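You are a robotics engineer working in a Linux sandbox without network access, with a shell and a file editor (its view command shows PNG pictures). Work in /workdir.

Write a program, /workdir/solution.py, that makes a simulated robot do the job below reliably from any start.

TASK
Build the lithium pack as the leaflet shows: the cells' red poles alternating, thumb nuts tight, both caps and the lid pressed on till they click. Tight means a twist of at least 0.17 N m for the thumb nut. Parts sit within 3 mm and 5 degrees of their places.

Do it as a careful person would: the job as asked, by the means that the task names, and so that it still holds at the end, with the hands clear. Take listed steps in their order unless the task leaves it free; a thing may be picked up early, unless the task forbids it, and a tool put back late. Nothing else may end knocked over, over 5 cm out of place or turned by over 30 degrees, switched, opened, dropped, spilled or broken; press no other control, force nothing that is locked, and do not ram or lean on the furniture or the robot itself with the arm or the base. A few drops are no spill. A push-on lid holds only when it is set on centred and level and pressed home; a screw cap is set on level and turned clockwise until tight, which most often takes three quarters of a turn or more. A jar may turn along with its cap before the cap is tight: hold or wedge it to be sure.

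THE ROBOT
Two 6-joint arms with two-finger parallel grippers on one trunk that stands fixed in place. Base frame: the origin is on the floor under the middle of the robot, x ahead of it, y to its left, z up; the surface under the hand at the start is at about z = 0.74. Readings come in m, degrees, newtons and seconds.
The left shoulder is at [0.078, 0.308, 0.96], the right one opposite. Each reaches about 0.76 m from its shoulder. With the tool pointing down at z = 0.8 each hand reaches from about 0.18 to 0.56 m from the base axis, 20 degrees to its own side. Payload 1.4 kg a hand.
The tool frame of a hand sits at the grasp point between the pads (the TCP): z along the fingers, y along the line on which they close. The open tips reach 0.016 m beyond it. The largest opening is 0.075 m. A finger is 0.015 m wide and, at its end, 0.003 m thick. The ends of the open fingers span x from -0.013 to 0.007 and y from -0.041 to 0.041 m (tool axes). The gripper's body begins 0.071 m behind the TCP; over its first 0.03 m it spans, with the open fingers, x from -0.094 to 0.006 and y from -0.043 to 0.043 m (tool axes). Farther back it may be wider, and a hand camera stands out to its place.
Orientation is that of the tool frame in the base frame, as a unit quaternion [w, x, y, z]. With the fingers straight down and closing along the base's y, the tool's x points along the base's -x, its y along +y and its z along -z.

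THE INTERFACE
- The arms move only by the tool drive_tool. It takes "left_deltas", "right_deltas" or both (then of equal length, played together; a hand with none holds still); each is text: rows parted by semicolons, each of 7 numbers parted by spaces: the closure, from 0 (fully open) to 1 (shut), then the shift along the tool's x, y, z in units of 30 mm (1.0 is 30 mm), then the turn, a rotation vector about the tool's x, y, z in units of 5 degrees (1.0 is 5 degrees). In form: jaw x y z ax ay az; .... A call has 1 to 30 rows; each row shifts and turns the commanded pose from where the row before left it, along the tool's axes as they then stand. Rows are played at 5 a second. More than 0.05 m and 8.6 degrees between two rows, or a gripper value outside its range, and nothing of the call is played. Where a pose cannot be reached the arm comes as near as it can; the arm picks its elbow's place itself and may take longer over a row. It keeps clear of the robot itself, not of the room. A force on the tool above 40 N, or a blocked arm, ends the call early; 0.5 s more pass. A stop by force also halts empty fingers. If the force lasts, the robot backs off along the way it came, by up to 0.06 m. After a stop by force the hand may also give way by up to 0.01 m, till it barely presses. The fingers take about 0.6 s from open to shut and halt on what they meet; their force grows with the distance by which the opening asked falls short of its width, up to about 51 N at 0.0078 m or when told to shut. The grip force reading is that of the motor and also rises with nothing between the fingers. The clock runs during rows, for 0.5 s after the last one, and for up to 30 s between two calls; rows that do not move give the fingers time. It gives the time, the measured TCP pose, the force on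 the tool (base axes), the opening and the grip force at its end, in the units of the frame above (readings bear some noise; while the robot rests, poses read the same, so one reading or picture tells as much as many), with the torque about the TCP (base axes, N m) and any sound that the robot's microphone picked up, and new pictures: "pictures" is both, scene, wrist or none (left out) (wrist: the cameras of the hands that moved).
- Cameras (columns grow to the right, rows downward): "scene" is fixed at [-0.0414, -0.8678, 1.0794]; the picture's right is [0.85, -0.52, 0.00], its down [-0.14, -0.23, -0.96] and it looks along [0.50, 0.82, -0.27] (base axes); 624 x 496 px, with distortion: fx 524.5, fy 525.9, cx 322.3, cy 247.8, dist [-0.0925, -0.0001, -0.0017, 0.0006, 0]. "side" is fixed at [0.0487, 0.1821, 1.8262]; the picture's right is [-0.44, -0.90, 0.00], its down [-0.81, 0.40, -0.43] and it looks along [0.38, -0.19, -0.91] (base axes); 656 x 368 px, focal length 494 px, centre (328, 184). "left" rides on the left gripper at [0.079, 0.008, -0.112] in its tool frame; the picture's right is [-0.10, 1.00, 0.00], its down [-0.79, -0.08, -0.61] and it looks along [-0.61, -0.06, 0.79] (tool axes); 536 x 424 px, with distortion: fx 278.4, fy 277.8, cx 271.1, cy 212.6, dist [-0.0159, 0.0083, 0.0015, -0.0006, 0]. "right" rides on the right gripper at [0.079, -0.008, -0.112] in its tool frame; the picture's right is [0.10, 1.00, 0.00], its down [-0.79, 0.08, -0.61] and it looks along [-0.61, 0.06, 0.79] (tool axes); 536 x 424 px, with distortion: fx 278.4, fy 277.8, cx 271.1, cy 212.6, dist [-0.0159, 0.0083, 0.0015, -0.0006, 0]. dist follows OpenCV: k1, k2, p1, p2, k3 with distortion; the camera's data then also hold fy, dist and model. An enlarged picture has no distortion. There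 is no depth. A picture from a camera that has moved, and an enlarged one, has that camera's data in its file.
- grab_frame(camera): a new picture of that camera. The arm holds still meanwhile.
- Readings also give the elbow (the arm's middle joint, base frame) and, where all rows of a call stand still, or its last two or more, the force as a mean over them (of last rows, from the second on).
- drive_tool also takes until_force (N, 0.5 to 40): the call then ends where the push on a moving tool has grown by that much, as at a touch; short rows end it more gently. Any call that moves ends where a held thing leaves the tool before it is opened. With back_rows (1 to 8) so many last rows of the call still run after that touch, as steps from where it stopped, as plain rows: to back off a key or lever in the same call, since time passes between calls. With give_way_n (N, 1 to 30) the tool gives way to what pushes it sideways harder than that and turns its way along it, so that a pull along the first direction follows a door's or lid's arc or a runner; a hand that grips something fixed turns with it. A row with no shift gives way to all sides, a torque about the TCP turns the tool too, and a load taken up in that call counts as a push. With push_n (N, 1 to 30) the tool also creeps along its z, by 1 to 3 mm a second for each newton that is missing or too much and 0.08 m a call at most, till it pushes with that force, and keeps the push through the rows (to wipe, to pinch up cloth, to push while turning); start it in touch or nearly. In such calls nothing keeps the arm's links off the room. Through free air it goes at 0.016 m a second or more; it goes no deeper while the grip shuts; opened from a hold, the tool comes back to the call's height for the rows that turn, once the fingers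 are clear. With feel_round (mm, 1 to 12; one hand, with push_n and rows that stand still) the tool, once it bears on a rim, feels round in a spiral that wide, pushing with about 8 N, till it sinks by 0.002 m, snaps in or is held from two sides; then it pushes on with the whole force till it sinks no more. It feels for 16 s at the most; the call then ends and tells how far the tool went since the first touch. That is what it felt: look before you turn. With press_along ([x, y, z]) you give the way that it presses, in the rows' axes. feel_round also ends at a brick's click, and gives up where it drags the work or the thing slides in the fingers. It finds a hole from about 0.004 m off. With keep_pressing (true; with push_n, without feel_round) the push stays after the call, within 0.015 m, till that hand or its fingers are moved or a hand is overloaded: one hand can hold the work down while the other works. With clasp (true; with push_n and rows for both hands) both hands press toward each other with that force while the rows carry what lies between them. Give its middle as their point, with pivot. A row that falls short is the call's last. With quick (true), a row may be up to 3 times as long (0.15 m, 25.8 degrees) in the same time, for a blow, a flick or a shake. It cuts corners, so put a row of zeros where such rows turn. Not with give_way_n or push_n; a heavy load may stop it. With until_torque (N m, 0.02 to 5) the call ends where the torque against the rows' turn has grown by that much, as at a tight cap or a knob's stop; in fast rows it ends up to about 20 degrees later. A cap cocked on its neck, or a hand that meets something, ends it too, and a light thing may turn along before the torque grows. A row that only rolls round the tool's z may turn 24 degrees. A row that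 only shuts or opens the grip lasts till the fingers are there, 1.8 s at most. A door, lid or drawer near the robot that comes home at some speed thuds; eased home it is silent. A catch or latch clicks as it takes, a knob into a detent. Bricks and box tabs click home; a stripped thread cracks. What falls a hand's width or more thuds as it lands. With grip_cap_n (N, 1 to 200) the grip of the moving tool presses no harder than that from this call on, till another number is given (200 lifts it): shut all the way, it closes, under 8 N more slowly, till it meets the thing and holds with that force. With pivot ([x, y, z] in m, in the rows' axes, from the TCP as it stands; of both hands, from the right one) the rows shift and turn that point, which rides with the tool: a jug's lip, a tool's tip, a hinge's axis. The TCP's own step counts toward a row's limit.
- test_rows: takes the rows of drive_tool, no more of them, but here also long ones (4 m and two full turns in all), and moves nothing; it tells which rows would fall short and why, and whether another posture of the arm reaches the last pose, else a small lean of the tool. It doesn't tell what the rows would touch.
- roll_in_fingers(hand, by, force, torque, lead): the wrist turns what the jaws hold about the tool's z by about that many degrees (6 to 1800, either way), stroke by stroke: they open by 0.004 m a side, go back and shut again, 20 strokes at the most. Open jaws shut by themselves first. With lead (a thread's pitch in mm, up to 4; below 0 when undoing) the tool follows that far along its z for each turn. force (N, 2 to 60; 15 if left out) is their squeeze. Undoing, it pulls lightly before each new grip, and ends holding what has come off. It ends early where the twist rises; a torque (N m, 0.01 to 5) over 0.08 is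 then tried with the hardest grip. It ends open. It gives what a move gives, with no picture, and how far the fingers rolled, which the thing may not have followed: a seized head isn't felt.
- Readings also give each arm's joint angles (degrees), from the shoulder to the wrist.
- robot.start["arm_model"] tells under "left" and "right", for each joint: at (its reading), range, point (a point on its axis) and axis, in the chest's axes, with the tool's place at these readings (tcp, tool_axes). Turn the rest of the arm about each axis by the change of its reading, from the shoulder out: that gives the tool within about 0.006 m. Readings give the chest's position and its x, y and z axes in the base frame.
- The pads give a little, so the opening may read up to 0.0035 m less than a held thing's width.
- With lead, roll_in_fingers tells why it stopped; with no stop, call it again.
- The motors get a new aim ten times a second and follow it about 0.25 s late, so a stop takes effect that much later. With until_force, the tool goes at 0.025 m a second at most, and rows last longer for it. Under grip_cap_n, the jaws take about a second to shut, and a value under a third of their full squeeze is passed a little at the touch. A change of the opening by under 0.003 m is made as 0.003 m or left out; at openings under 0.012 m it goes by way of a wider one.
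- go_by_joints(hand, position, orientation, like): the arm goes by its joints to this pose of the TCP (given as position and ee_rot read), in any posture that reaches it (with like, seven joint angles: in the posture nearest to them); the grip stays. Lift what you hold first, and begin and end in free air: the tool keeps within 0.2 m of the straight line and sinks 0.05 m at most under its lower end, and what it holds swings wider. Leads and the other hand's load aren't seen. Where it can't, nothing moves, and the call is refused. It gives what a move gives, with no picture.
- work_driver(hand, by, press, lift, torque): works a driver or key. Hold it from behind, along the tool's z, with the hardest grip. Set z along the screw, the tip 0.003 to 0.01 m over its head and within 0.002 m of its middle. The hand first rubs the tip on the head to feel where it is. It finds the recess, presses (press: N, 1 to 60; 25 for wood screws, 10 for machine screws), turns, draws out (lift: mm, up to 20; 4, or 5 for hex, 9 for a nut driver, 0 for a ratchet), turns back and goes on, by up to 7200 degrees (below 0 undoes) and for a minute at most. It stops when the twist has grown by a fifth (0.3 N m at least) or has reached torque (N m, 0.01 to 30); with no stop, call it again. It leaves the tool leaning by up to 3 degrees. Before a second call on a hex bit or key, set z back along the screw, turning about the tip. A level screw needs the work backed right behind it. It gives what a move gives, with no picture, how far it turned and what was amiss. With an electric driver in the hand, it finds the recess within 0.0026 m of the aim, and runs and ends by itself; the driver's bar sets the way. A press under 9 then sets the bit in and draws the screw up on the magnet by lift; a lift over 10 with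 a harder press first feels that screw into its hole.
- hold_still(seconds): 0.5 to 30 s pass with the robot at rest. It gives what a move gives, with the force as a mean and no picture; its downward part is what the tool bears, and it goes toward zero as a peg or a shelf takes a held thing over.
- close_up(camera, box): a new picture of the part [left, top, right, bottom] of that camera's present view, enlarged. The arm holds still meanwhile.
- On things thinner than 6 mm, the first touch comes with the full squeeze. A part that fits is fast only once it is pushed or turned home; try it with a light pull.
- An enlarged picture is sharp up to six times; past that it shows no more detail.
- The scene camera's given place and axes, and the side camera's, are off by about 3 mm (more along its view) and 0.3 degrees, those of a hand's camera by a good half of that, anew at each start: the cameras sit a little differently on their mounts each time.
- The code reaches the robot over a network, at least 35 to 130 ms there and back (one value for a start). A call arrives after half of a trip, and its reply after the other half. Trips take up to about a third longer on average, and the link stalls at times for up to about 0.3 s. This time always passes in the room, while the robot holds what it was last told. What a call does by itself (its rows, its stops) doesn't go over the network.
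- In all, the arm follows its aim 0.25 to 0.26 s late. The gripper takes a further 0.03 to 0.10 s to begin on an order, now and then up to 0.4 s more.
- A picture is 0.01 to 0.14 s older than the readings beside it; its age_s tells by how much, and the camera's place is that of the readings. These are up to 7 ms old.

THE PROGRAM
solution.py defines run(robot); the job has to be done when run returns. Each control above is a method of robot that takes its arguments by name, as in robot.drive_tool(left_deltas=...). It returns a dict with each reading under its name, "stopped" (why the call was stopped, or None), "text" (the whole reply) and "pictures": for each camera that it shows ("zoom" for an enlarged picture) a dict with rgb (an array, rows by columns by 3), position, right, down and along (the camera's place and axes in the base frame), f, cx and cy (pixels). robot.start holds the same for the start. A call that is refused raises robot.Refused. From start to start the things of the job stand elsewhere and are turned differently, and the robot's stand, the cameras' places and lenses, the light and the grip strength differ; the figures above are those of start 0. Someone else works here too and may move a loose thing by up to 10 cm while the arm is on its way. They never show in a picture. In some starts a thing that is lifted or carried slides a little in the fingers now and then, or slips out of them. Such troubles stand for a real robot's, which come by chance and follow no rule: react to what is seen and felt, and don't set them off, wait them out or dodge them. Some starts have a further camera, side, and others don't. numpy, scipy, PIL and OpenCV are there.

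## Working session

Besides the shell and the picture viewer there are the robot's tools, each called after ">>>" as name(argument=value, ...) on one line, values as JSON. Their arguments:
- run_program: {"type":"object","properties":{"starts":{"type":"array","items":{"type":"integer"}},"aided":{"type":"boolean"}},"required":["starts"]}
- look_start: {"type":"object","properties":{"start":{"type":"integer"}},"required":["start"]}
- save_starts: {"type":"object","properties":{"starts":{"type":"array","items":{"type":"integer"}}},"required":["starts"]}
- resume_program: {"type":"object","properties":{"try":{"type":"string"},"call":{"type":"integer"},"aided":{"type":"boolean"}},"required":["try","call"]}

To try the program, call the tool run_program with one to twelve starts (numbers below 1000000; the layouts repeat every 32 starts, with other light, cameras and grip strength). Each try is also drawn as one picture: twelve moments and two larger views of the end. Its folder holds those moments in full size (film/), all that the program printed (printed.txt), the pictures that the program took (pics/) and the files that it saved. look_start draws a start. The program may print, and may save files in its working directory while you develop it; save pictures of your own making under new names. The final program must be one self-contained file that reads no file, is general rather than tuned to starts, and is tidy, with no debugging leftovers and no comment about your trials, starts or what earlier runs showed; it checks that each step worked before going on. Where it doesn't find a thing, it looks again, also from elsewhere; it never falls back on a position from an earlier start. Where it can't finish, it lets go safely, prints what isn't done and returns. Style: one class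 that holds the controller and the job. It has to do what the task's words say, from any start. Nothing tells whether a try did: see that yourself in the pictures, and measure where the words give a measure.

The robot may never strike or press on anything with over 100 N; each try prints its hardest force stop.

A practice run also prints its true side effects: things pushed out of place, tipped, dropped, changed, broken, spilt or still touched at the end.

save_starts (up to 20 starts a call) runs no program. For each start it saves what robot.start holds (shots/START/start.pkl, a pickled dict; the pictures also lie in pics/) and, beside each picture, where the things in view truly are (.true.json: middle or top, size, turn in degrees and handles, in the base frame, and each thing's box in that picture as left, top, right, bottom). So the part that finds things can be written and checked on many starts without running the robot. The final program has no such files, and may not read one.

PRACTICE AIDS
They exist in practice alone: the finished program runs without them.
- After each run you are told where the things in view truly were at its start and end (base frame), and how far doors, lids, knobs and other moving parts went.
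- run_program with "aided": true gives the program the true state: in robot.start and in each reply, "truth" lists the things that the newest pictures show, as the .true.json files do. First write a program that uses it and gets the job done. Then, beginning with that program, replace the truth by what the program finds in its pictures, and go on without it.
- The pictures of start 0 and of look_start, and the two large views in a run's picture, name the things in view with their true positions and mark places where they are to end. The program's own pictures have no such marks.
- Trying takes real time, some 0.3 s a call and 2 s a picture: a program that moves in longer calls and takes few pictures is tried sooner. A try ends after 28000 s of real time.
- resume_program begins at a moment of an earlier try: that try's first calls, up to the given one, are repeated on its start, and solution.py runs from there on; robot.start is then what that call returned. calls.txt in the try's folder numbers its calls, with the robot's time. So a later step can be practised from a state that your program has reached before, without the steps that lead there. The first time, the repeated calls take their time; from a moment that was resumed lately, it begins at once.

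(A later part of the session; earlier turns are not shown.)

```bash
cd /workdir && cat src/75_plan.py
```

```text
    # ------------------------------------------------------------ planning

    def ease(self, hand, kind, poses, seated=False):
        """The cost of each turn and grasp on a kind at each pose; infinite where the arm cannot lift it there."""
        grip, screwing = GRIPS[kind], kind == "nut" and seated
        tools, balls = poses[..., None, None, :, :] @ grip.turns[:, None] @ grip.poses, hand_balls(opening_for(kind, grip.widths.max()))
        tilts, costs = np.arccos(np.clip(-tools[..., 2, 2], -1, 1)) / DEG, np.full(tools.shape[:-2], np.inf)
        fair = (tilts < (5 if screwing else 62)) & (grip.hinged == (lies_flat(poses) & (kind == "cell"))[..., None, None])
        fair[fair] = (tools[fair][:, 2] @ np.c_[balls[:, :3], np.ones(len(balls))].T - balls[:, 3]).min(1) > TABLE
        if fair.any():
            tools = tools[fair]
            outward = (tools[:, :3, 3] - hand.base) * [1, 1, 0]
            tools = rigid(outward * (4 + grip.weight / 2) * MM / norm(outward, axis=1)[:, None]) @ tools
            poses = [tools, raised(tools, grip.rise if seated else grip.bite + LIFT)]
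            joints = self.reach(hand, np.array(poses + [tools @ planar(0, 0, 0, turn * DEG) for turn in (-45, 45) * screwing]))
            spare, stretch = leeway(joints).min(0), np.maximum(0, -joints[..., 2].min(0) / (15 * DEG) - 2.4)
            effort = (tilts[fair] / 20)**4 + 3 * stretch**2 if seated else (tilts[fair] / 30)**2 + stretch**2
            costs[fair] = np.where(spare > 2 * DEG, effort + 2 * np.maximum(0, 1 - spare / (12 * DEG)), np.inf)
        return costs + grip.costs

    def options(self, hand, thing, pose, seated=False, skew=np.eye(4), skip=(), extra=()):
        """Like ease, for one pose, and with what stands round it.  A grasp that was tried there before costs more."""
        grip, costs = GRIPS[thing.kind], self.ease(hand, thing.kind, pose @ skew, seated)
        costs[:, grip.hanging & (seated or twist(skew).any())] = np.inf
        for width in set(grip.widths):
            turn, grasp = np.nonzero(np.isfinite(costs) & (grip.widths == width))
            if len(turn):
                tools = pose @ skew @ grip.turns[turn] @ grip.poses[grasp]
                gaps = self.room(hand, tools, hand_balls(opening_for(thing.kind, width, skew)), (thing, *skip), extra)
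                sight = self.clearance(tools, SIGHT, (thing, *skip), extra)
                tries = sum(abs((tools - tool) * [1, 1, 1, 25]).max((1, 2)) < 0.3 for tool in self.tried)
                costs[turn, grasp] += np.where(gaps > (0 if seated else 2 * MM),
                                               3 * np.maximum(0, 1 - gaps / 0.008) + 8 * (sight < 0) + 2 * tries, np.inf)
        return costs

    def takes(self, thing, skip=(), extra=()):
        """Each hand's costs of taking a thing, with the least skew that brings it into reach."""
        grip = GRIPS[thing.kind]
        if thing.parent in self.hands:
            return [np.where((hand is thing.parent) & (np.arange(len(grip.poses)) == thing.grasp), 0, np.inf)[None] for hand in self.hands], np.eye(4)
        found = []
        for skew in grip.skews if thing.parent is None and thing.pose[2, 2] > 0.9 else grip.skews[:1]:
            costs = [self.options(hand, thing, self.world(thing), thing.parent is self.case, skew, skip, extra) for hand in self.hands]
            found.append((np.min(costs) + 20 * norm(twist(skew)[3:] * [2, 2, 1]), costs, skew))
            if np.isfinite(found[0][0]):
                break
        return min(found, key=lambda option: option[0])[1:]

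    def goal(self, seat):
        """A seat's pose in the case; small parts go where the cells' studs really are."""
        if seat.kind not in SMALL:
            return seat.pose
        studs = np.vstack([apply(other.part.pose, STUDS) for other in self.seats if other.kind == "cell"])
        holes = apply(seat.pose, np.outer((-0.025, 0.025) if seat.kind == "bar" else (0,), X))
        studs = studs[norm(holes[:, None] - studs, axis=2).argmin(1)]
        x, y, _ = studs[-1] - studs[0]
        return planar(*studs.mean(0)[:2], seat.pose[2, 3], np.arctan2(y, x))

    @staticmethod
    def transfer(hand, thing, takes, puts, spot=None, skew=np.eye(4)):
        """The cheapest way of carrying a thing in one grasp, from the costs of taking and of putting it."""
        grip, costs = GRIPS[thing.kind], takes.min(0) + puts.min(0)
        grasp = costs.argmin()
        take, put = (grip.turns[end[:, grasp].argmin()] @ grip.poses[grasp] for end in (takes, puts))
        return Record(cost=costs[grasp], hand=hand, thing=thing, spot=spot, skew=skew, grasp=grasp, take=take, put=put)

    def on_table(self, kind, poses):
        middle, edges = footprint(kind, poses)
        return ((middle - abs(edges).sum(-1) > self.table[0]) & (middle + abs(edges).sum(-1) < self.table[1])).all(-1)

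    def free_spots(self, thing, keep_off):
        """Poses for a thing on the bare table; for one that is not upright, in all its rests."""
        grip, dice = GRIPS[thing.kind], self.dice
        rests = grip.rests[:1 if self.world(thing)[2, 2] > 0.9 else None]
        spots = planar(*dice.uniform(*self.table, (20000, 2)).T, TABLE, dice.uniform(-np.pi, np.pi, 20000)) @ dice.choice(rests, 20000)
        spots = spots[self.on_table(thing.kind, spots)]
        for kind, pose, margin in [*keep_off, *((t.kind, self.world(t), 0.065 if t is self.case else 0.022) for t in self.others(thing))]:
            spots = spots[apart(thing.kind, spots, kind, pose) > margin]
        return spots[:30000 * len(rests) // len(grip.turns) // len(grip.poses)]

    def uprising(self, cell):
        """A move that hinges a flat cell up on its bottom edge, which may slide along.  The tool turns with it as far as it can."""
        grip, start, angles = GRIPS["cell"], cell.pose, np.linspace(0, 86, 12) * DEG
        along, moves = start[:3, 2] * [1, 1, 0], []
        edge, turns = rigid(start[:3, 3] - 0.018 * Z), np.outer(angles, np.cross(along, Z))
        for hand, slide in product(self.hands, (0, 0.02, 0.04, 0.06, 0.09, 0.13)):
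            poses = rigid(np.outer(np.minimum(angles / 0.8, 1), slide * along)) @ edge @ rigid(turn=turns) @ inv(edge) @ start
            crowding = sum(apart("cell", poses[-1], other.kind, self.world(other)) < 0.003 for other in self.others(cell))
            studs, costs = apply(poses, 0.11 * Z[None])[:, 0], self.options(hand, cell, start)[0]
            for grasp, share in product(np.flatnonzero(np.isfinite(costs)), (1, 0.85, 0.7, 0.55)):
                tools = rigid(studs, share * turns) @ rigid(-studs[0]) @ start @ grip.poses[grasp]
                if leeway(self.reach(hand, tools)).min() > 0 and self.room(hand, tools, hand_balls(WIDEST), [cell]).min() > 0:
                    moves.append(Record(cost=costs[grasp] + RELAY + 20 * (crowding + 1 - share + abs(slide - 0.02)), hand=hand, thing=cell,
                                        spot=poses[-1], skew=np.eye(4), grasp=grasp, take=grip.poses[grasp], tools=tools))
        return min(moves, key=by_cost, default=Record(cost=np.inf))

    def relay(self, thing, onward=None, keep_off=()):
        """A transfer to a free spot from which the thing can be taken on, at the onward costs by hand and grasp.

        A thing that is toppled or far off may need further relays."""
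        if thing.kind == "cell" and lies_flat(self.world(thing)):
            return self.uprising(thing)
        grip, start, spots = GRIPS[thing.kind], self.world(thing), self.free_spots(thing, keep_off)
        onward = [costs.min(0) for costs in onward] if onward else [np.where(grip.poses[:, 2, 2] < -0.8, 0, np.inf)] * 2
        takes, skew = self.takes(thing)
        if np.isinf(takes).all() or not len(spots):
            return Record(cost=np.inf)

        def cheapest(theres, ends):
            return np.min([(there + end).min(-1) for there, end in zip(theres, ends)], 0)

        easy = [self.ease(hand, thing.kind, spots).min(1) for hand in self.hands]
        for _ in range(2):
            further = 2 * RELAY + cheapest(easy, onward)[:, None]
            onward = [np.minimum(end, (there + further).min(0)) for there, end in zip(easy, onward)]
        detour, moves = RELAY + 8 * norm(spots[:, :3, 3] - start[:3, 3], axis=1), []
        costs = cheapest(easy, [take.min(0) for take in takes]) + cheapest(easy, onward) + detour
        for k in costs.argsort()[:min(12, np.isfinite(costs).sum())]:
            there = [self.options(hand, thing, spots[k]) for hand in self.hands]
            moves.append(min((self.transfer(hand, thing, *ends, spots[k], skew) for hand, *ends in zip(self.hands, takes, there)), key=by_cost))
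            moves[-1].cost += cheapest([costs.min(0) for costs in there], onward) + detour[k]
        return min(moves, key=by_cost, default=Record(cost=np.inf))

    def plan_shove(self, thing):
        """A push with the shut fingertips that brings a thing out into the open.  It swings away from the line of the push."""
        start, dice, balls = self.world(thing), self.dice, hand_balls(0)
        middle, edges = footprint(thing.kind, start)
        sides = edges.T[np.argsort(-norm(edges, axis=0))[:2]]
        out, along = np.moveaxis(dice.choice([sides, -sides, sides[::-1], -sides[::-1]], 4000), 1, 0)
        aside, slant, length, yaw, tilt = dice.uniform((-0.8, -0.5, 0.03, -np.pi, -0.3), (0.8, 0.5, 0.13, np.pi, 0.7), (4000, 5)).T[..., None]
        lines = planar(*(middle + out + aside * along).T[..., None], TABLE + 0.006, np.arctan2(-out[:, 1:], -out[:, :1]) + slant)
        ahead, abeam = (inv(lines) @ np.r_[middle, 0, 1]).T[:2, 0, :, None]
        ways, lever, bearing = length * np.linspace(0, 1, 7), np.hypot(ahead, abeam), np.arctan2(abeam, ahead)
        swings = 2 * np.arctan(np.tan(bearing / 2) * np.exp(ways * lever / (lever**2 + 0.3 * np.square(edges).sum()))) - bearing
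        poses = lines @ planar(ways, 0, 0, swings) @ inv(lines) @ start
        tools = lines @ planar(ways * (1 + 0.02 / length) - 0.014, 0, 0, yaw + 0 * ways) @ rigid(turn=-tilt[..., None] * Y) @ DOWN @ rigid(-0.016 * Z)
        gaps = np.array([apart(thing.kind, poses, other.kind, self.world(other)) for other in self.others(thing)])
        fair = (gaps >= np.minimum(0.01, gaps[..., :1] - MM)).all((0, 2)) & self.on_table(thing.kind, poses[:, -1]) & (abs(swings[:, -1]) < 1)
        tops = apply(poses[:, -1], BOUNDS[thing.kind][1:] * Z)[:, 0]
        costs = 40 * abs(tops[:, 0] - 0.42) - 30 * np.minimum(gaps[..., -1], 0.09).min(0) + dice.uniform(0, 2, 4000)
        moves = []
        for k, hand in product(np.flatnonzero(fair)[costs[fair].argsort()], self.hands):
            way = np.r_[raised(tools[k, :1], 0.04), tools[k]]
            if (len(moves) < 40 and leeway(self.reach(hand, way)).min() > 3 * DEG and self.room(hand, way[:2], balls).min() > 2 * MM
                    and self.room(hand, way, balls, [thing]).min() > 2 * MM):
                ends = [min(12, *(self.options(either, thing, pose).min() for either in self.hands)) for pose in poses[k, [4, 6]]]
                moves.append(Record(cost=costs[k] + np.mean(ends), hand=hand, thing=thing, spot=poses[k, -1], tools=inv(start) @ tools[k]))
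        return min(moves, key=by_cost, default=Record(cost=np.inf))

    def plan_roll(self, lid):
        """A stroke of the shut fingertips on a tipped lid's upper wall, which rolls it back onto its rim."""
        spot, balls, moves = lid.pose @ planar(0, -0.0535), hand_balls(0), []
        if spot[0, 3] < self.table[0, 0] + 0.02 or any(apart("lid", spot, t.kind, t.pose) < -0.02 for t in self.others(lid) if not t.parent):
            return Record(cost=np.inf)
        poses = lid.pose @ rigid(turn=np.outer(np.r_[0, 0:57:7, 56, 56] * DEG, X))
        pressed = np.outer(np.r_[-8, 14:23, -55, -65] * MM, Z)
        for hand, along, yaw, tilt in product(self.hands, (0, -0.05, 0.05), np.arange(12) * 30 * DEG, (0, 0.35, 0.7)):
            tips = poses @ rigid((along, 0.022, 0.107) - pressed)
            tools = rigid(tips[:, :3, 3], yaw * Z) @ rigid(turn=-tilt * Y) @ DOWN @ rigid(-0.016 * Z)
            beside = lid.pose @ rigid(np.maximum(pressed, 0)) @ inv(poses) @ tools
            if (leeway(self.reach(hand, tools)).min() > 5 * DEG and self.room(hand, tools, balls, [lid]).min() > 5 * MM
                    and self.clearance(beside, balls[balls[:, 2] < -0.02]).min() > 0):
                moves.append(Record(cost=3 * tilt + 20 * abs(along) + self.dice.uniform(), hand=hand, thing=lid, spot=spot,
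                                    tools=inv(lid.pose) @ tools))
        return min(moves, key=by_cost, default=Record(cost=np.inf))

    def loose(self, kind=None):
        return [t for t in self.others() if t.kind in GRIPS and t is not self.case and kind in (None, t.kind)
                and not any(seat.part is t and seat.done for seat in self.seats)]

    def hinders(self, other, part):
        """Whether there would be more grasps on a part without another thing."""
        return np.isfinite(self.takes(part, [other])[0]).any(1).sum() > np.isfinite(self.takes(part)[0]).any(1).sum()

    def make_way(self, other, part):
        """A transfer that takes another thing well away from a part and from the arm's way to it."""
        start = self.world(part)
        inward = min(((hand.base - start[:3, 3]) * [1, 1, 0] for hand in self.hands), key=norm)
        for margin in np.multiply((1, 0.7, 0.45), 0.055 + BOUNDS[other.kind][1, 2]):
            move = self.relay(other, keep_off=[(part.kind, rigid(share * inward) @ start, margin) for share in (0, 0.15, 0.3)])
            if np.isfinite(move.cost):
                break
        return move

    def plan(self, seat):
        """The next transfer towards filling a seat: straight to it, by way of the table, or of a thing that is in the way.

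        A part that lies on the pack goes first."""
        astray = [part for part in self.loose(seat.kind) if apart(part.kind, self.world(part), "case", self.case.pose) < -5 * MM]
        parts = [seat.part] if seat.part else astray or self.loose(seat.kind)
        if not parts:
            return None
        puts = [self.options(hand, parts[0], self.case.pose @ self.goal(seat), True) for hand in self.hands]
        moves = [self.transfer(hand, part, self.options(hand, part, self.world(part), part.parent is self.case), put)
                 for part in parts for hand, put in zip(self.hands, puts)]
        if seat.part:
            return min((move for move in moves if np.isfinite(move.cost)), key=by_cost, default=None)
        if min(map(by_cost, moves)) > RELAY + 2:
            moves += [self.relay(part, puts) for part in parts]
        for part, other in product(parts, self.loose()):
            if np.isinf(min(map(by_cost, moves))) and other.parent is None and other is not part and self.hinders(other, part):
                moves.append(self.make_way(other, part))
        best = min(moves, key=by_cost)
        return best if np.isfinite(best.cost) else None

    def convenience(self, poses, margin):
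        """What it costs to build the pack with the case at each of these poses, or by a margin farther off."""
        total, radii, left = 0, np.arange(0.15, 0.72, 0.0075), self.hands[0]
        for kind in dict.fromkeys(seat.kind for seat in self.seats if not seat.done):
            seats, yaws = [seat for seat in self.seats if seat.kind == kind], np.arange(0, 360 / len(GRIPS[kind].turns), 7.5) * DEG
            grid = planar(left.base[0] + radii[:, None], left.base[1], TABLE + seats[0].pose[2, 3], yaws + 0 * radii[:, None])
            table = np.minimum([self.ease(left, kind, row, True).min((1, 2)) for row in grid], 100)
            far = [np.mean([np.isinf(self.ease(hand, kind, self.world(part))).all() for part in self.loose(kind)] or [0]) for hand in self.hands]
            for seat in seats:
                goals, costs = poses @ seat.pose, []
                for hand, share in zip(self.hands, far):
                    x, y = (goals[:, :2, 3] - hand.base[:2]).T
                    rows = np.minimum(np.searchsorted(radii, np.hypot(x, y) + margin), len(radii) - 1)
                    columns = (heading(goals) - np.arctan2(y, x)) // (7.5 * DEG) + [[0], [1]]
                    costs.append(table[rows, columns.astype(int) % len(yaws)].max(0) + RELAY * share)
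                total += np.min(costs, 0) * (not seat.done)
        return total

    def plan_case(self):
        """A slide of the case to where the hands reach all its seats, with what stands in its way; None if it may stay."""
        start, shares = self.case.pose, np.linspace(0, 1, 9)
        steps = np.array(list(product(np.arange(-14, 5) * 0.015, np.arange(-20, 21) * 0.015, np.arange(-12, 13) * 7.5 * DEG)))
        poses = planar(*(start[:2, 3] + steps[:, :2]).T, start[2, 3], heading(start) + steps[:, 2])
        fitting = self.on_table("case", poses) & steps.any(1)
        steps, poses = steps[fitting], poses[fitting]
        stay, *costs = self.convenience(np.r_[[start], poses], np.r_[0.002, np.full(len(poses), 0.010)])
        costs = np.array(costs) + 2 * RELAY + 60 * norm(steps[:, :2], axis=1) + 6 * abs(steps[:, 2])
        ways = np.array([start[0, 3], start[1, 3], heading(start)]) + steps[:, None] * shares[:, None]
        ways = planar(ways[..., 0], ways[..., 1], start[2, 3], ways[..., 2])
        standing = [thing for thing in self.others(self.case) if thing.parent is None]
        gaps = np.array([apart("case", ways, thing.kind, thing.pose) for thing in standing])
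        blocking = (gaps[..., 1:] < np.minimum(0.015, gaps[..., :1] - MM)).any(2) | (gaps[..., -1] < np.minimum(0.025, gaps[..., 0] - MM))
        costs += np.array([{"rack": 1000, "lid": 2 * RELAY}.get(thing.kind, RELAY) for thing in standing]) @ blocking
        takes = [self.options(hand, self.case, start) for hand in self.hands]
        for k in costs.argsort()[:min(200, (costs < stay).sum())]:
            along = [take + self.ease(hand, "case", ways[k]).max(0) for hand, take in zip(self.hands, takes)]
            move = min((self.transfer(hand, self.case, both, both, ways[k]) for hand, both in zip(self.hands, along)), key=by_cost)
            if np.isfinite(move.cost):
                move.blockers = [thing for thing, blocks in zip(standing, blocking[:, k]) if blocks]
                return move
        return None
```

```bash
cd /workdir && cat src/80_job.py src/90_run.py
```

```text
    # ------------------------------------------------------------ looking again

    def look_at(self, point):
        """Takes a picture of a point from a viewpoint chosen by chance among the easy ones."""
        yaws, tilts, ranges = np.array(list(product(np.arange(-90, 91, 30) * DEG, np.arange(0, 46, 15) * DEG, (0.24, 0.3, 0.36)))).T
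        views = []
        for hand in self.hands:
            x, y, _ = point - hand.base
            poses = (planar(*point, np.arctan2(y, x) + yaws) @ rigid(turn=-tilts[:, None] * Y) @ DOWN
                     @ rigid(-hand.mount[:3, 3] - np.outer(ranges, (-0.3, 0, 0.95))))
            good = (leeway(self.reach(hand, poses)) > 3 * DEG) & (self.room(hand, poses, hand_balls(WIDEST)) > 0.03) & (poses[:, 2, 3] > TABLE + 0.15)
            costs = 6 * ranges + tilts + 4 * norm(poses[:, :3, 3] - hand.pose[:3, 3], axis=1) + self.dice.uniform(0, 1.5, len(poses))
            views += [Record(cost=cost, hand=hand, pose=pose) for cost, pose in zip(costs[good], poses[good])]
        if views:
            best = min(views, key=by_cost)
            self.employ(best.hand)
            self.travel(best.hand, best.pose)
            self.set_jaws(best.hand, WIDEST)
            return self.look(best.hand)

    def search(self, wanted):
        """Looks for missing things wherever they are likeliest: near their last trace, and where no picture has shown the table."""
        spots = np.stack(np.meshgrid(np.arange(self.table[0, 0] - 0.02, 0.7, 0.02), np.arange(-0.7, 0.7, 0.02), TABLE), -1)[:, :, 0]
        odds = 0.2 + (abs(spots[..., 1] - self.table[:, 1].mean()) < np.ptp(self.table[:, 1]) / 2 + 0.05)
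        for trace in [thing.trace for thing in wanted if not thing.known and thing.trace is not None]:
            odds += 100 * np.exp(-norm(spots[..., :2] - trace, axis=2) / 0.06)
        for _ in range(20):
            if all(thing.known for thing in wanted):
                return
            point = spots.reshape(-1, 3)[cv2.GaussianBlur(odds, (0, 0), 1.5).argmax()]
            view = self.look_at(point)
            odds *= np.where(norm(spots - point, axis=2) < 0.05, 0.6, 1)
            if view:
                seen = apply(inv(view.hand.camera), spots)
                shade, inside = pick(np.where(self.widen(self.hidden(view, None, False), 8), -1, view.shades), project(view.lens, seen))
                odds *= np.where(inside & (shade >= 0) & (norm(seen, axis=2) < 0.45), 0.6 - 0.4 * LIKENESS[shade, 0], 1)
        for thing in wanted:
            thing.trace = None

    def watch(self, hand, *things):
        """Takes a picture in which some things have to show, unless they are hidden."""
        for _ in range(2):
            view = self.look(hand)
            missing = [thing for thing in things if thing.misses or not thing.known]
            if not missing:
                return view
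        for thing in missing:
            if thing.parent is None or thing.misses > 5 and thing.parent not in self.hands:
                self.forget(thing)
        raise RuntimeError(f"the {missing[0].kind} is not where it should be")

    def line_up(self, hand, things, target, slack, point=np.eye(4)):
        """Nudges and looks in turn until the tool is at a pose that depends on where some things are seen."""
        for _ in range(4):
            self.settle(hand, target(), slack, point)
            self.watch(hand, *things)
            if self.near(hand, target(), 1.3 * slack, point):
                return
        if not self.near(hand, target(), slack + 3 * MM, point):
            raise RuntimeError(f"the {hand.name} hand does not line up with the {things[0].kind}")

    # ------------------------------------------------------------ taking and putting

    def take(self, move):
        """Grips a thing, having made sure by sight that it is still there and the fingers are free."""
        hand, thing, grip = move.hand, move.thing, GRIPS[move.thing.kind]
        width, skew, planned = grip.widths[move.grasp], twist(inv(move.take) @ move.skew @ move.take), self.world(thing)
        opening = opening_for(thing.kind, width, move.skew)

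        def grasp(height=0.0):
            return raised(self.world(thing) @ move.skew @ move.take, height)

        self.tried.append(grasp())
        self.employ(hand)
        self.set_jaws(hand, opening)
        self.travel(hand, self.above(hand, grasp(grip.bite + LIFT), 0.012))
        view = self.watch(hand, thing)
        if thing.kind == "cell" and not thing.parent:
            self.face(thing, [view])
        shift = twist(inv(planned) @ self.world(thing))
        if norm(shift[:3]) > 0.015 or norm(shift[3:]) > 10 * DEG or self.clearance(grasp()[None], hand_balls(opening), [thing])[0] < -MM:
            raise RuntimeError(f"things have moved round the {thing.kind}")
        self.line_up(hand, [thing], lambda: grasp(grip.bite + 0.006), 1.5 * MM)
        try:
            self.glide(hand, grasp())
            self.line_up(hand, [thing], grasp, 1.2 * MM)
            before = hand.pose
            self.set_jaws(hand, 0)
            if abs(hand.opening + MM - width) > 0.004 + 0.005 * grip.hinged[move.grasp] + 0.03 * norm(skew[3:]):
                raise RuntimeError(f"the fingers missed the {thing.kind}")
        except RuntimeError:
            self.set_jaws(hand, max(opening, hand.opening + 0.008 * (hand.jaw == 1)))
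            self.glide(hand, grasp(grip.bite + LIFT))
            if thing.parent is not self.rack:
                self.forget(thing)
            raise
        if norm(skew) > 0.01:
            self.attach(thing, hand, inv(move.take), adjoint(move.take) @ (scatter(3, 1, 3, 2, 3, 2) + np.outer(skew, skew) / 9) @ adjoint(move.take).T)
        else:
            # If the hand moved while it shut, the thing may or may not have come along.
            kept = np.array([1, 0, 1, 0, 1, thing.kind in ROUND])
            jolt = twist(inv(before) @ hand.pose) * kept
            self.hand_over(thing, hand, inv(move.take), kept, scatter(0.3, 0.2, 0.3, 0.1, 0.5, 0.3) + np.outer(jolt, jolt), move.take)
        hand.held, thing.grasp = thing, move.grasp

    def lift(self, hand, height):
        """Takes up the held thing's weight, goes straight up and sees that it comes along."""
        hand.weight = GRIPS[hand.held.kind].weight
        self.glide(hand, self.above(hand, self.tool_at(hand, hand.wanted), height))
        self.watch(hand, hand.held)

    def release(self, hand, parent, level=None):
        """Lets the held thing's weight down and opens the fingers; it then rests upright, or as in a given pose."""
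        thing = hand.held
        self.relax(hand)
        if level is None:
            level = (inv(parent.pose) if parent else np.eye(4)) @ self.world(thing)
            level = planar(*level[:2, 3], level[2, 3] if parent else TABLE, heading(level))
        self.set_jaws(hand, opening_for(thing.kind, GRIPS[thing.kind].widths[thing.grasp]))
        self.hand_over(thing, parent, level, np.array([1, 1, parent is not None, 0, 0, 1]),
                       scatter(0.6, 0.6, 0.6 * bool(parent), 0.3, 0.3, 1), rigid(turn=-twist(level)[3:]))
        hand.held = None

    def withdraw(self, hand, thing):
        """Draws the open fingers clear of a thing and sees that it stays."""
        self.glide(hand, self.above(hand, hand.pose, GRIPS[thing.kind].bite + LIFT))
        self.watch(hand, thing)

    def set_down(self, move, anyhow):
        """Puts the held thing on a free spot of the table; with anyhow, also where it comes to rest too high."""
        hand, thing = move.hand, move.thing
        spot = move.spot @ move.put @ inv(GRIPS[thing.kind].poses[move.grasp]) @ self.turn_of(thing)
        self.travel(hand, raised(spot, 0.025) @ inv(thing.pose))
        self.look(hand)
        if any(apart(thing.kind, spot, other.kind, self.world(other)) < 0.005 for other in self.others(thing)):
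            raise RuntimeError("the spot on the table is taken")
        self.settle(hand, raised(spot, 0.006) @ inv(thing.pose), 3 * MM, thing.pose)
        self.glide(hand, raised(spot, -0.004) @ inv(thing.pose), 0.005)
        if (self.world(thing) - spot)[2, 3] > 0.009 and not anyhow:
            self.tried.append(hand.pose)
            self.lift(hand, 0.03)
            raise RuntimeError("something lies on the spot on the table")
        self.release(hand, None, spot)
        self.withdraw(hand, thing)

    @staticmethod
    def turn_of(thing):
        """Which of its like-looking turns a thing has in the fingers."""
        grip = GRIPS[thing.kind]
        turn = heading(grip.poses[thing.grasp] @ thing.pose)
        return planar(0, 0, 0, turn if thing.kind in ROUND else np.round(turn / np.pi) * np.pi)

    def offset(self, seat, part):
        """A part's pose as seen from its seat."""
        return inv(self.case.pose @ self.goal(seat)) @ self.world(part)

    def insert(self, move, seat):
        """Lines the held part up over its seat and lowers it in.

        A landing on the rim tells how deep the part sits in the fingers and how the arm drifts.  After that, or if the part
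        sticks on its way down, it tries round about."""
        hand, part, grip = move.hand, move.thing, GRIPS[seat.kind]
        turn, aside, drift = move.put @ inv(grip.poses[move.grasp]), np.zeros(3), np.zeros(3)

        def tool(height):
            return self.case.pose @ self.goal(seat) @ rigid(aside + height * Z) @ turn @ self.turn_of(part) @ inv(part.pose)

        self.tried.append(tool(0))
        self.travel(hand, self.above(hand, tool(grip.rise), 0.01))
        self.watch(hand, self.case)
        self.clicked = False
        for aim in ROUND_ABOUT:
            aside = aim - drift
            self.line_up(hand, [self.case, part], lambda: tool(grip.entry + HOVER), 0.6 * MM, part.pose)
            hover = self.tool_at(hand, hand.wanted)
            self.glide(hand, tool(max(grip.entry - 0.015, -0.004)), 0.005)
            landing = self.offset(seat, part)[:3, 3]
            inside = landing[2] < grip.entry - 0.0035
            if not inside and not self.clicked:
                self.touch(part, landing[2] - grip.entry + 0.5 * MM)
                self.glide(hand, raised(hover, 0.002))
            if inside or self.clicked:
                seat.part = part
                self.glide(hand, tool(-0.003))
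                if self.clicked or self.offset(seat, part)[2, 3] < 0.01:
                    return
                seat.part = None
                self.glide(hand, raised(hover, 0.002))
            drift += 0.6 * np.clip(landing - aim, -3 * MM, 3 * MM) * [1, 1, 0]
            self.watch(hand, part)
        self.lift(hand, grip.rise - grip.entry)
        raise RuntimeError(f"the {part.kind} does not go in")

    def fasten(self, hand, seat):
        """Makes the part in a seat fast, lets go and checks how it sits."""
        part = seat.part
        if seat.kind == "nut":
            self.tighten(hand, seat)
        else:
            self.press_home(hand, seat)
            self.release(hand, self.case)
        self.withdraw(hand, part)
        self.inspect(seat)

    def inspect(self, seat):
        """A seat is done if its part is fast and in place; a part that is beside it or on its rim counts as loose again."""
        offset = self.offset(seat, seat.part)
        aside, up, tilt = norm(offset[:2, 3]), offset[2, 3], np.arccos(min(offset[2, 2], 1))
        seat.done = seat.fast and aside < 4 * MM and up < 3 * MM and tilt < 5 * DEG
        if aside > 6 * MM or up > GRIPS[seat.kind].entry - 2 * MM:
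            seat.part, seat.fast = None, False

    def press_home(self, hand, seat):
        """Presses a part down: a loose fit lightly, a push fit ever harder until it clicks."""
        if seat.kind not in CLICKING:
            self.bear(hand, -3.0)
            seat.fast = True
        for force in (8, 14, 20, 24, 28):
            if not seat.fast:
                try:
                    self.bear(hand, -force)
                finally:
                    seat.fast = self.clicked

    def swing(self, hand, nut, tool, sense, widest, **options):
        """Turns the tool round a nut, clockwise for sense 1, as far as the arm can follow."""
        axis = rigid(self.world(nut)[:3, 3])
        tools = axis @ planar(0, 0, 0, -sense * np.arange(0, widest, 4) * DEG) @ inv(axis) @ tool
        path = self.reach(hand, tools)
        free = (leeway(path) > min(5 * DEG, leeway(path[0]) - DEG)) & (self.clearance(tools, hand_balls(hand.opening), [nut]) > -MM)
        return self.follow(hand, path[:2 + np.r_[free[2:], False].argmin()], **options)

    def tighten(self, hand, seat):
        """Screws a nut down stroke by stroke, until two strokes in a row end at the twist that makes it tight."""
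        nut, stops = seat.part, 0

        def grasp():
            return planar(*self.world(nut)[:3, 3], heading(self.tool_at(hand, hand.wanted) @ inv(ON_NUT))) @ ON_NUT

        for _ in range(16):
            stopped = self.swing(hand, nut, self.tool_at(hand, hand.wanted), 1, 250, until_torque=TIGHT)["stopped"]
            stops = stops + 1 if "torque" in str(stopped) else 0
            if hand.held:
                self.release(hand, self.case)
                self.hand_over(nut, self.case, self.goal(seat), np.array([0, 0, 1, 0, 0, 1]), scatter(1, 1, 0, 0.3, 0.3, 0))
            else:
                self.set_jaws(hand, opening_for("nut", GRIPS["nut"].widths[0]))
            self.loosen(nut, scatter(0, 0, 0.7, 0, 0, 0))
            if stops == 2:
                seat.fast = True
                return
            self.swing(hand, nut, grasp(), -1, 60 if stops else 250)
            self.line_up(hand, [nut], grasp, 1.5 * MM)
            self.set_jaws(hand, 0)

    # ------------------------------------------------------------ the job

    def carry(self, move):
        if not move.hand.held:
            grip, in_case = GRIPS[move.thing.kind], move.thing.parent is self.case
            self.take(move)
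            self.lift(move.hand, max(grip.bite + LIFT, in_case * grip.rise))

    def shift(self, move, anyhow=False):
        if np.isinf(move.cost):
            raise RuntimeError("there is no free spot in reach")
        if GRIPS[move.thing.kind].hinged[move.grasp]:
            return self.stand_up(move)
        self.carry(move)
        self.set_down(move, anyhow)

    def stand_up(self, move):
        """Hinges a flat cell up by its studs, lets go and looks how it stands."""
        hand, cell = move.hand, move.thing
        self.take(move)
        self.forget(cell)
        hand.held, cell.trace = None, move.spot[:2, 3]
        self.follow(hand, self.reach(hand, move.tools @ inv(move.tools[0]) @ hand.pose), 0.01)
        self.relax(hand)
        self.set_jaws(hand, WIDEST)
        self.glide(hand, self.above(hand, hand.pose, 0.03))
        self.look(hand)
        self.search([cell])

    def shove(self, move):
        """Pushes a thing with the shut fingertips and looks where it has come to lie."""
        hand, thing = move.hand, move.thing
        self.employ(hand)
        self.set_jaws(hand, 0)
        self.travel(hand, raised(self.world(thing) @ move.tools[0], 0.04))
        self.watch(hand, thing)
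        tools = self.world(thing) @ move.tools
        self.glide(hand, tools[0])
        self.settle(hand, tools[0], 2 * MM)
        self.forget(thing)
        thing.trace = move.spot[:2, 3]
        self.follow(hand, self.reach(hand, tools), 0.008)
        self.glide(hand, tools[-2])
        self.glide(hand, self.above(hand, tools[-2], 0.04))
        self.search([thing])

    def dislodge(self, seat):
        """Where no part for a seat can be taken, looks for them afresh and, if that does not help, shoves one."""
        for part in self.loose(seat.kind):
            self.forget(part)
        self.search(self.of_kind(seat.kind))
        if self.plan(seat) is None:
            moves = [self.plan_shove(part) for part in self.loose(seat.kind) if not part.parent]
            moves += [self.plan_roll(lid) for lid in self.of_kind("tipped lid")]
            if np.isfinite(list(map(by_cost, moves))).any():
                self.shove(min(moves, key=by_cost))

    def slide_case(self, move):
        hand = move.hand
        self.take(move)
        tools = move.spot @ inv(move.spot[0]) @ hand.pose
        self.follow(hand, self.reach(hand, tools), 0.012)
        self.settle(hand, tools[-1], 4 * MM, self.case.pose, 6 * DEG)
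        self.release(hand, None)
        self.loosen(self.case, scatter(3, 3, 0, 0, 0, 2))
        self.withdraw(hand, self.case)

    def bring_case(self):
        """One step towards having the case where the hands reach all its seats; True once it is there."""
        move = self.plan_case()
        if move is None:
            return True
        if not move.blockers:
            return self.slide_case(move)
        for thing in move.blockers:
            self.shift(self.relay(thing, keep_off=[("case", pose, 0.04) for pose in move.spot]))

    def make_room(self):
        """One step towards clearing away the small parts that the cells would hem in; True once there are none."""
        pack = [Record(kind="pack", parent=None, pose=self.case.pose)]
        for part in self.loose():
            if part.kind in SMALL and np.min(self.takes(part, self.loose(), pack)[0]) > np.min(self.takes(part, self.loose())[0]) + RELAY:
                move = self.relay(part)
                if np.isfinite(move.cost):
                    return self.shift(move)
        return True

    def fill(self, seat):
        """One step towards filling a seat; True once it is filled."""
        if seat.part:
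            self.inspect(seat)
        move = None if seat.done else self.plan(seat)
        if seat.done:
            return True
        if move is None:
            if self.bring_case():
                self.dislodge(seat)
        elif seat.part:
            self.take(move)
            self.fasten(move.hand, seat)
        elif move.spot is None:
            self.carry(move)
            self.insert(move, seat)
            self.fasten(move.hand, seat)
        else:
            self.shift(move)
        return seat.done

    def empty(self, hand):
        """Lets go of what a hand holds: where it stands if it stands, else on a free spot of the table."""
        thing = hand.held
        self.drive(hand, np.zeros((2, 6)))
        if hand.opening < GRIPS[thing.kind].widths[thing.grasp] - 0.005:
            hand.held, hand.weight = None, 0.0
            self.forget(thing)
        elif thing is self.case or any(seat.part is thing for seat in self.seats):
            self.release(hand, None if thing is self.case else self.case)
            self.withdraw(hand, thing)
        else:
            self.shift(self.relay(thing), anyhow=True)
            self.forget(thing)

    def recover(self):
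        """Frees the hands after a mishap, and looks for what is lost."""
        for hand in self.hands:
            if hand.held:
                self.empty(hand)
            elif hand.jaw == 1:
                self.set_jaws(hand, hand.opening + 0.01)
        self.search([thing for thing in self.things if not thing.known and thing.trace is not None])

    def persist(self, step, *arguments):
        """Repeats a step until it reports success, with a recovery after each mishap."""
        trouble = None
        for _ in range(24):
            try:
                if trouble:
                    self.recover()
                trouble = None
                if step(*arguments):
                    return
            except RuntimeError as error:
                trouble = error
        raise RuntimeError(trouble or "a part is missing or out of reach")

    def clear_hands(self):
        for hand in self.hands:
            if hand.held:
                self.empty(hand)
            self.park(hand)
        return True

    def build(self):
        try:
            self.survey()
            self.search(self.things)
            if not self.case.known:
                raise RuntimeError("the case is not to be found")
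            self.persist(self.bring_case)
            self.persist(self.make_room)
            for seat in self.seats:
                self.persist(self.fill, seat)
        except (RuntimeError, self.robot.Refused) as error:
            print(f"Stopped, as {error}. Not done:", ", ".join(seat.name for seat in self.seats if not seat.done))
        try:
            self.persist(self.clear_hands)
        except (RuntimeError, self.robot.Refused) as error:
            print(f"The hands are not clear, as {error}.")


def run(robot):
    PackBuilder(robot).build()
```

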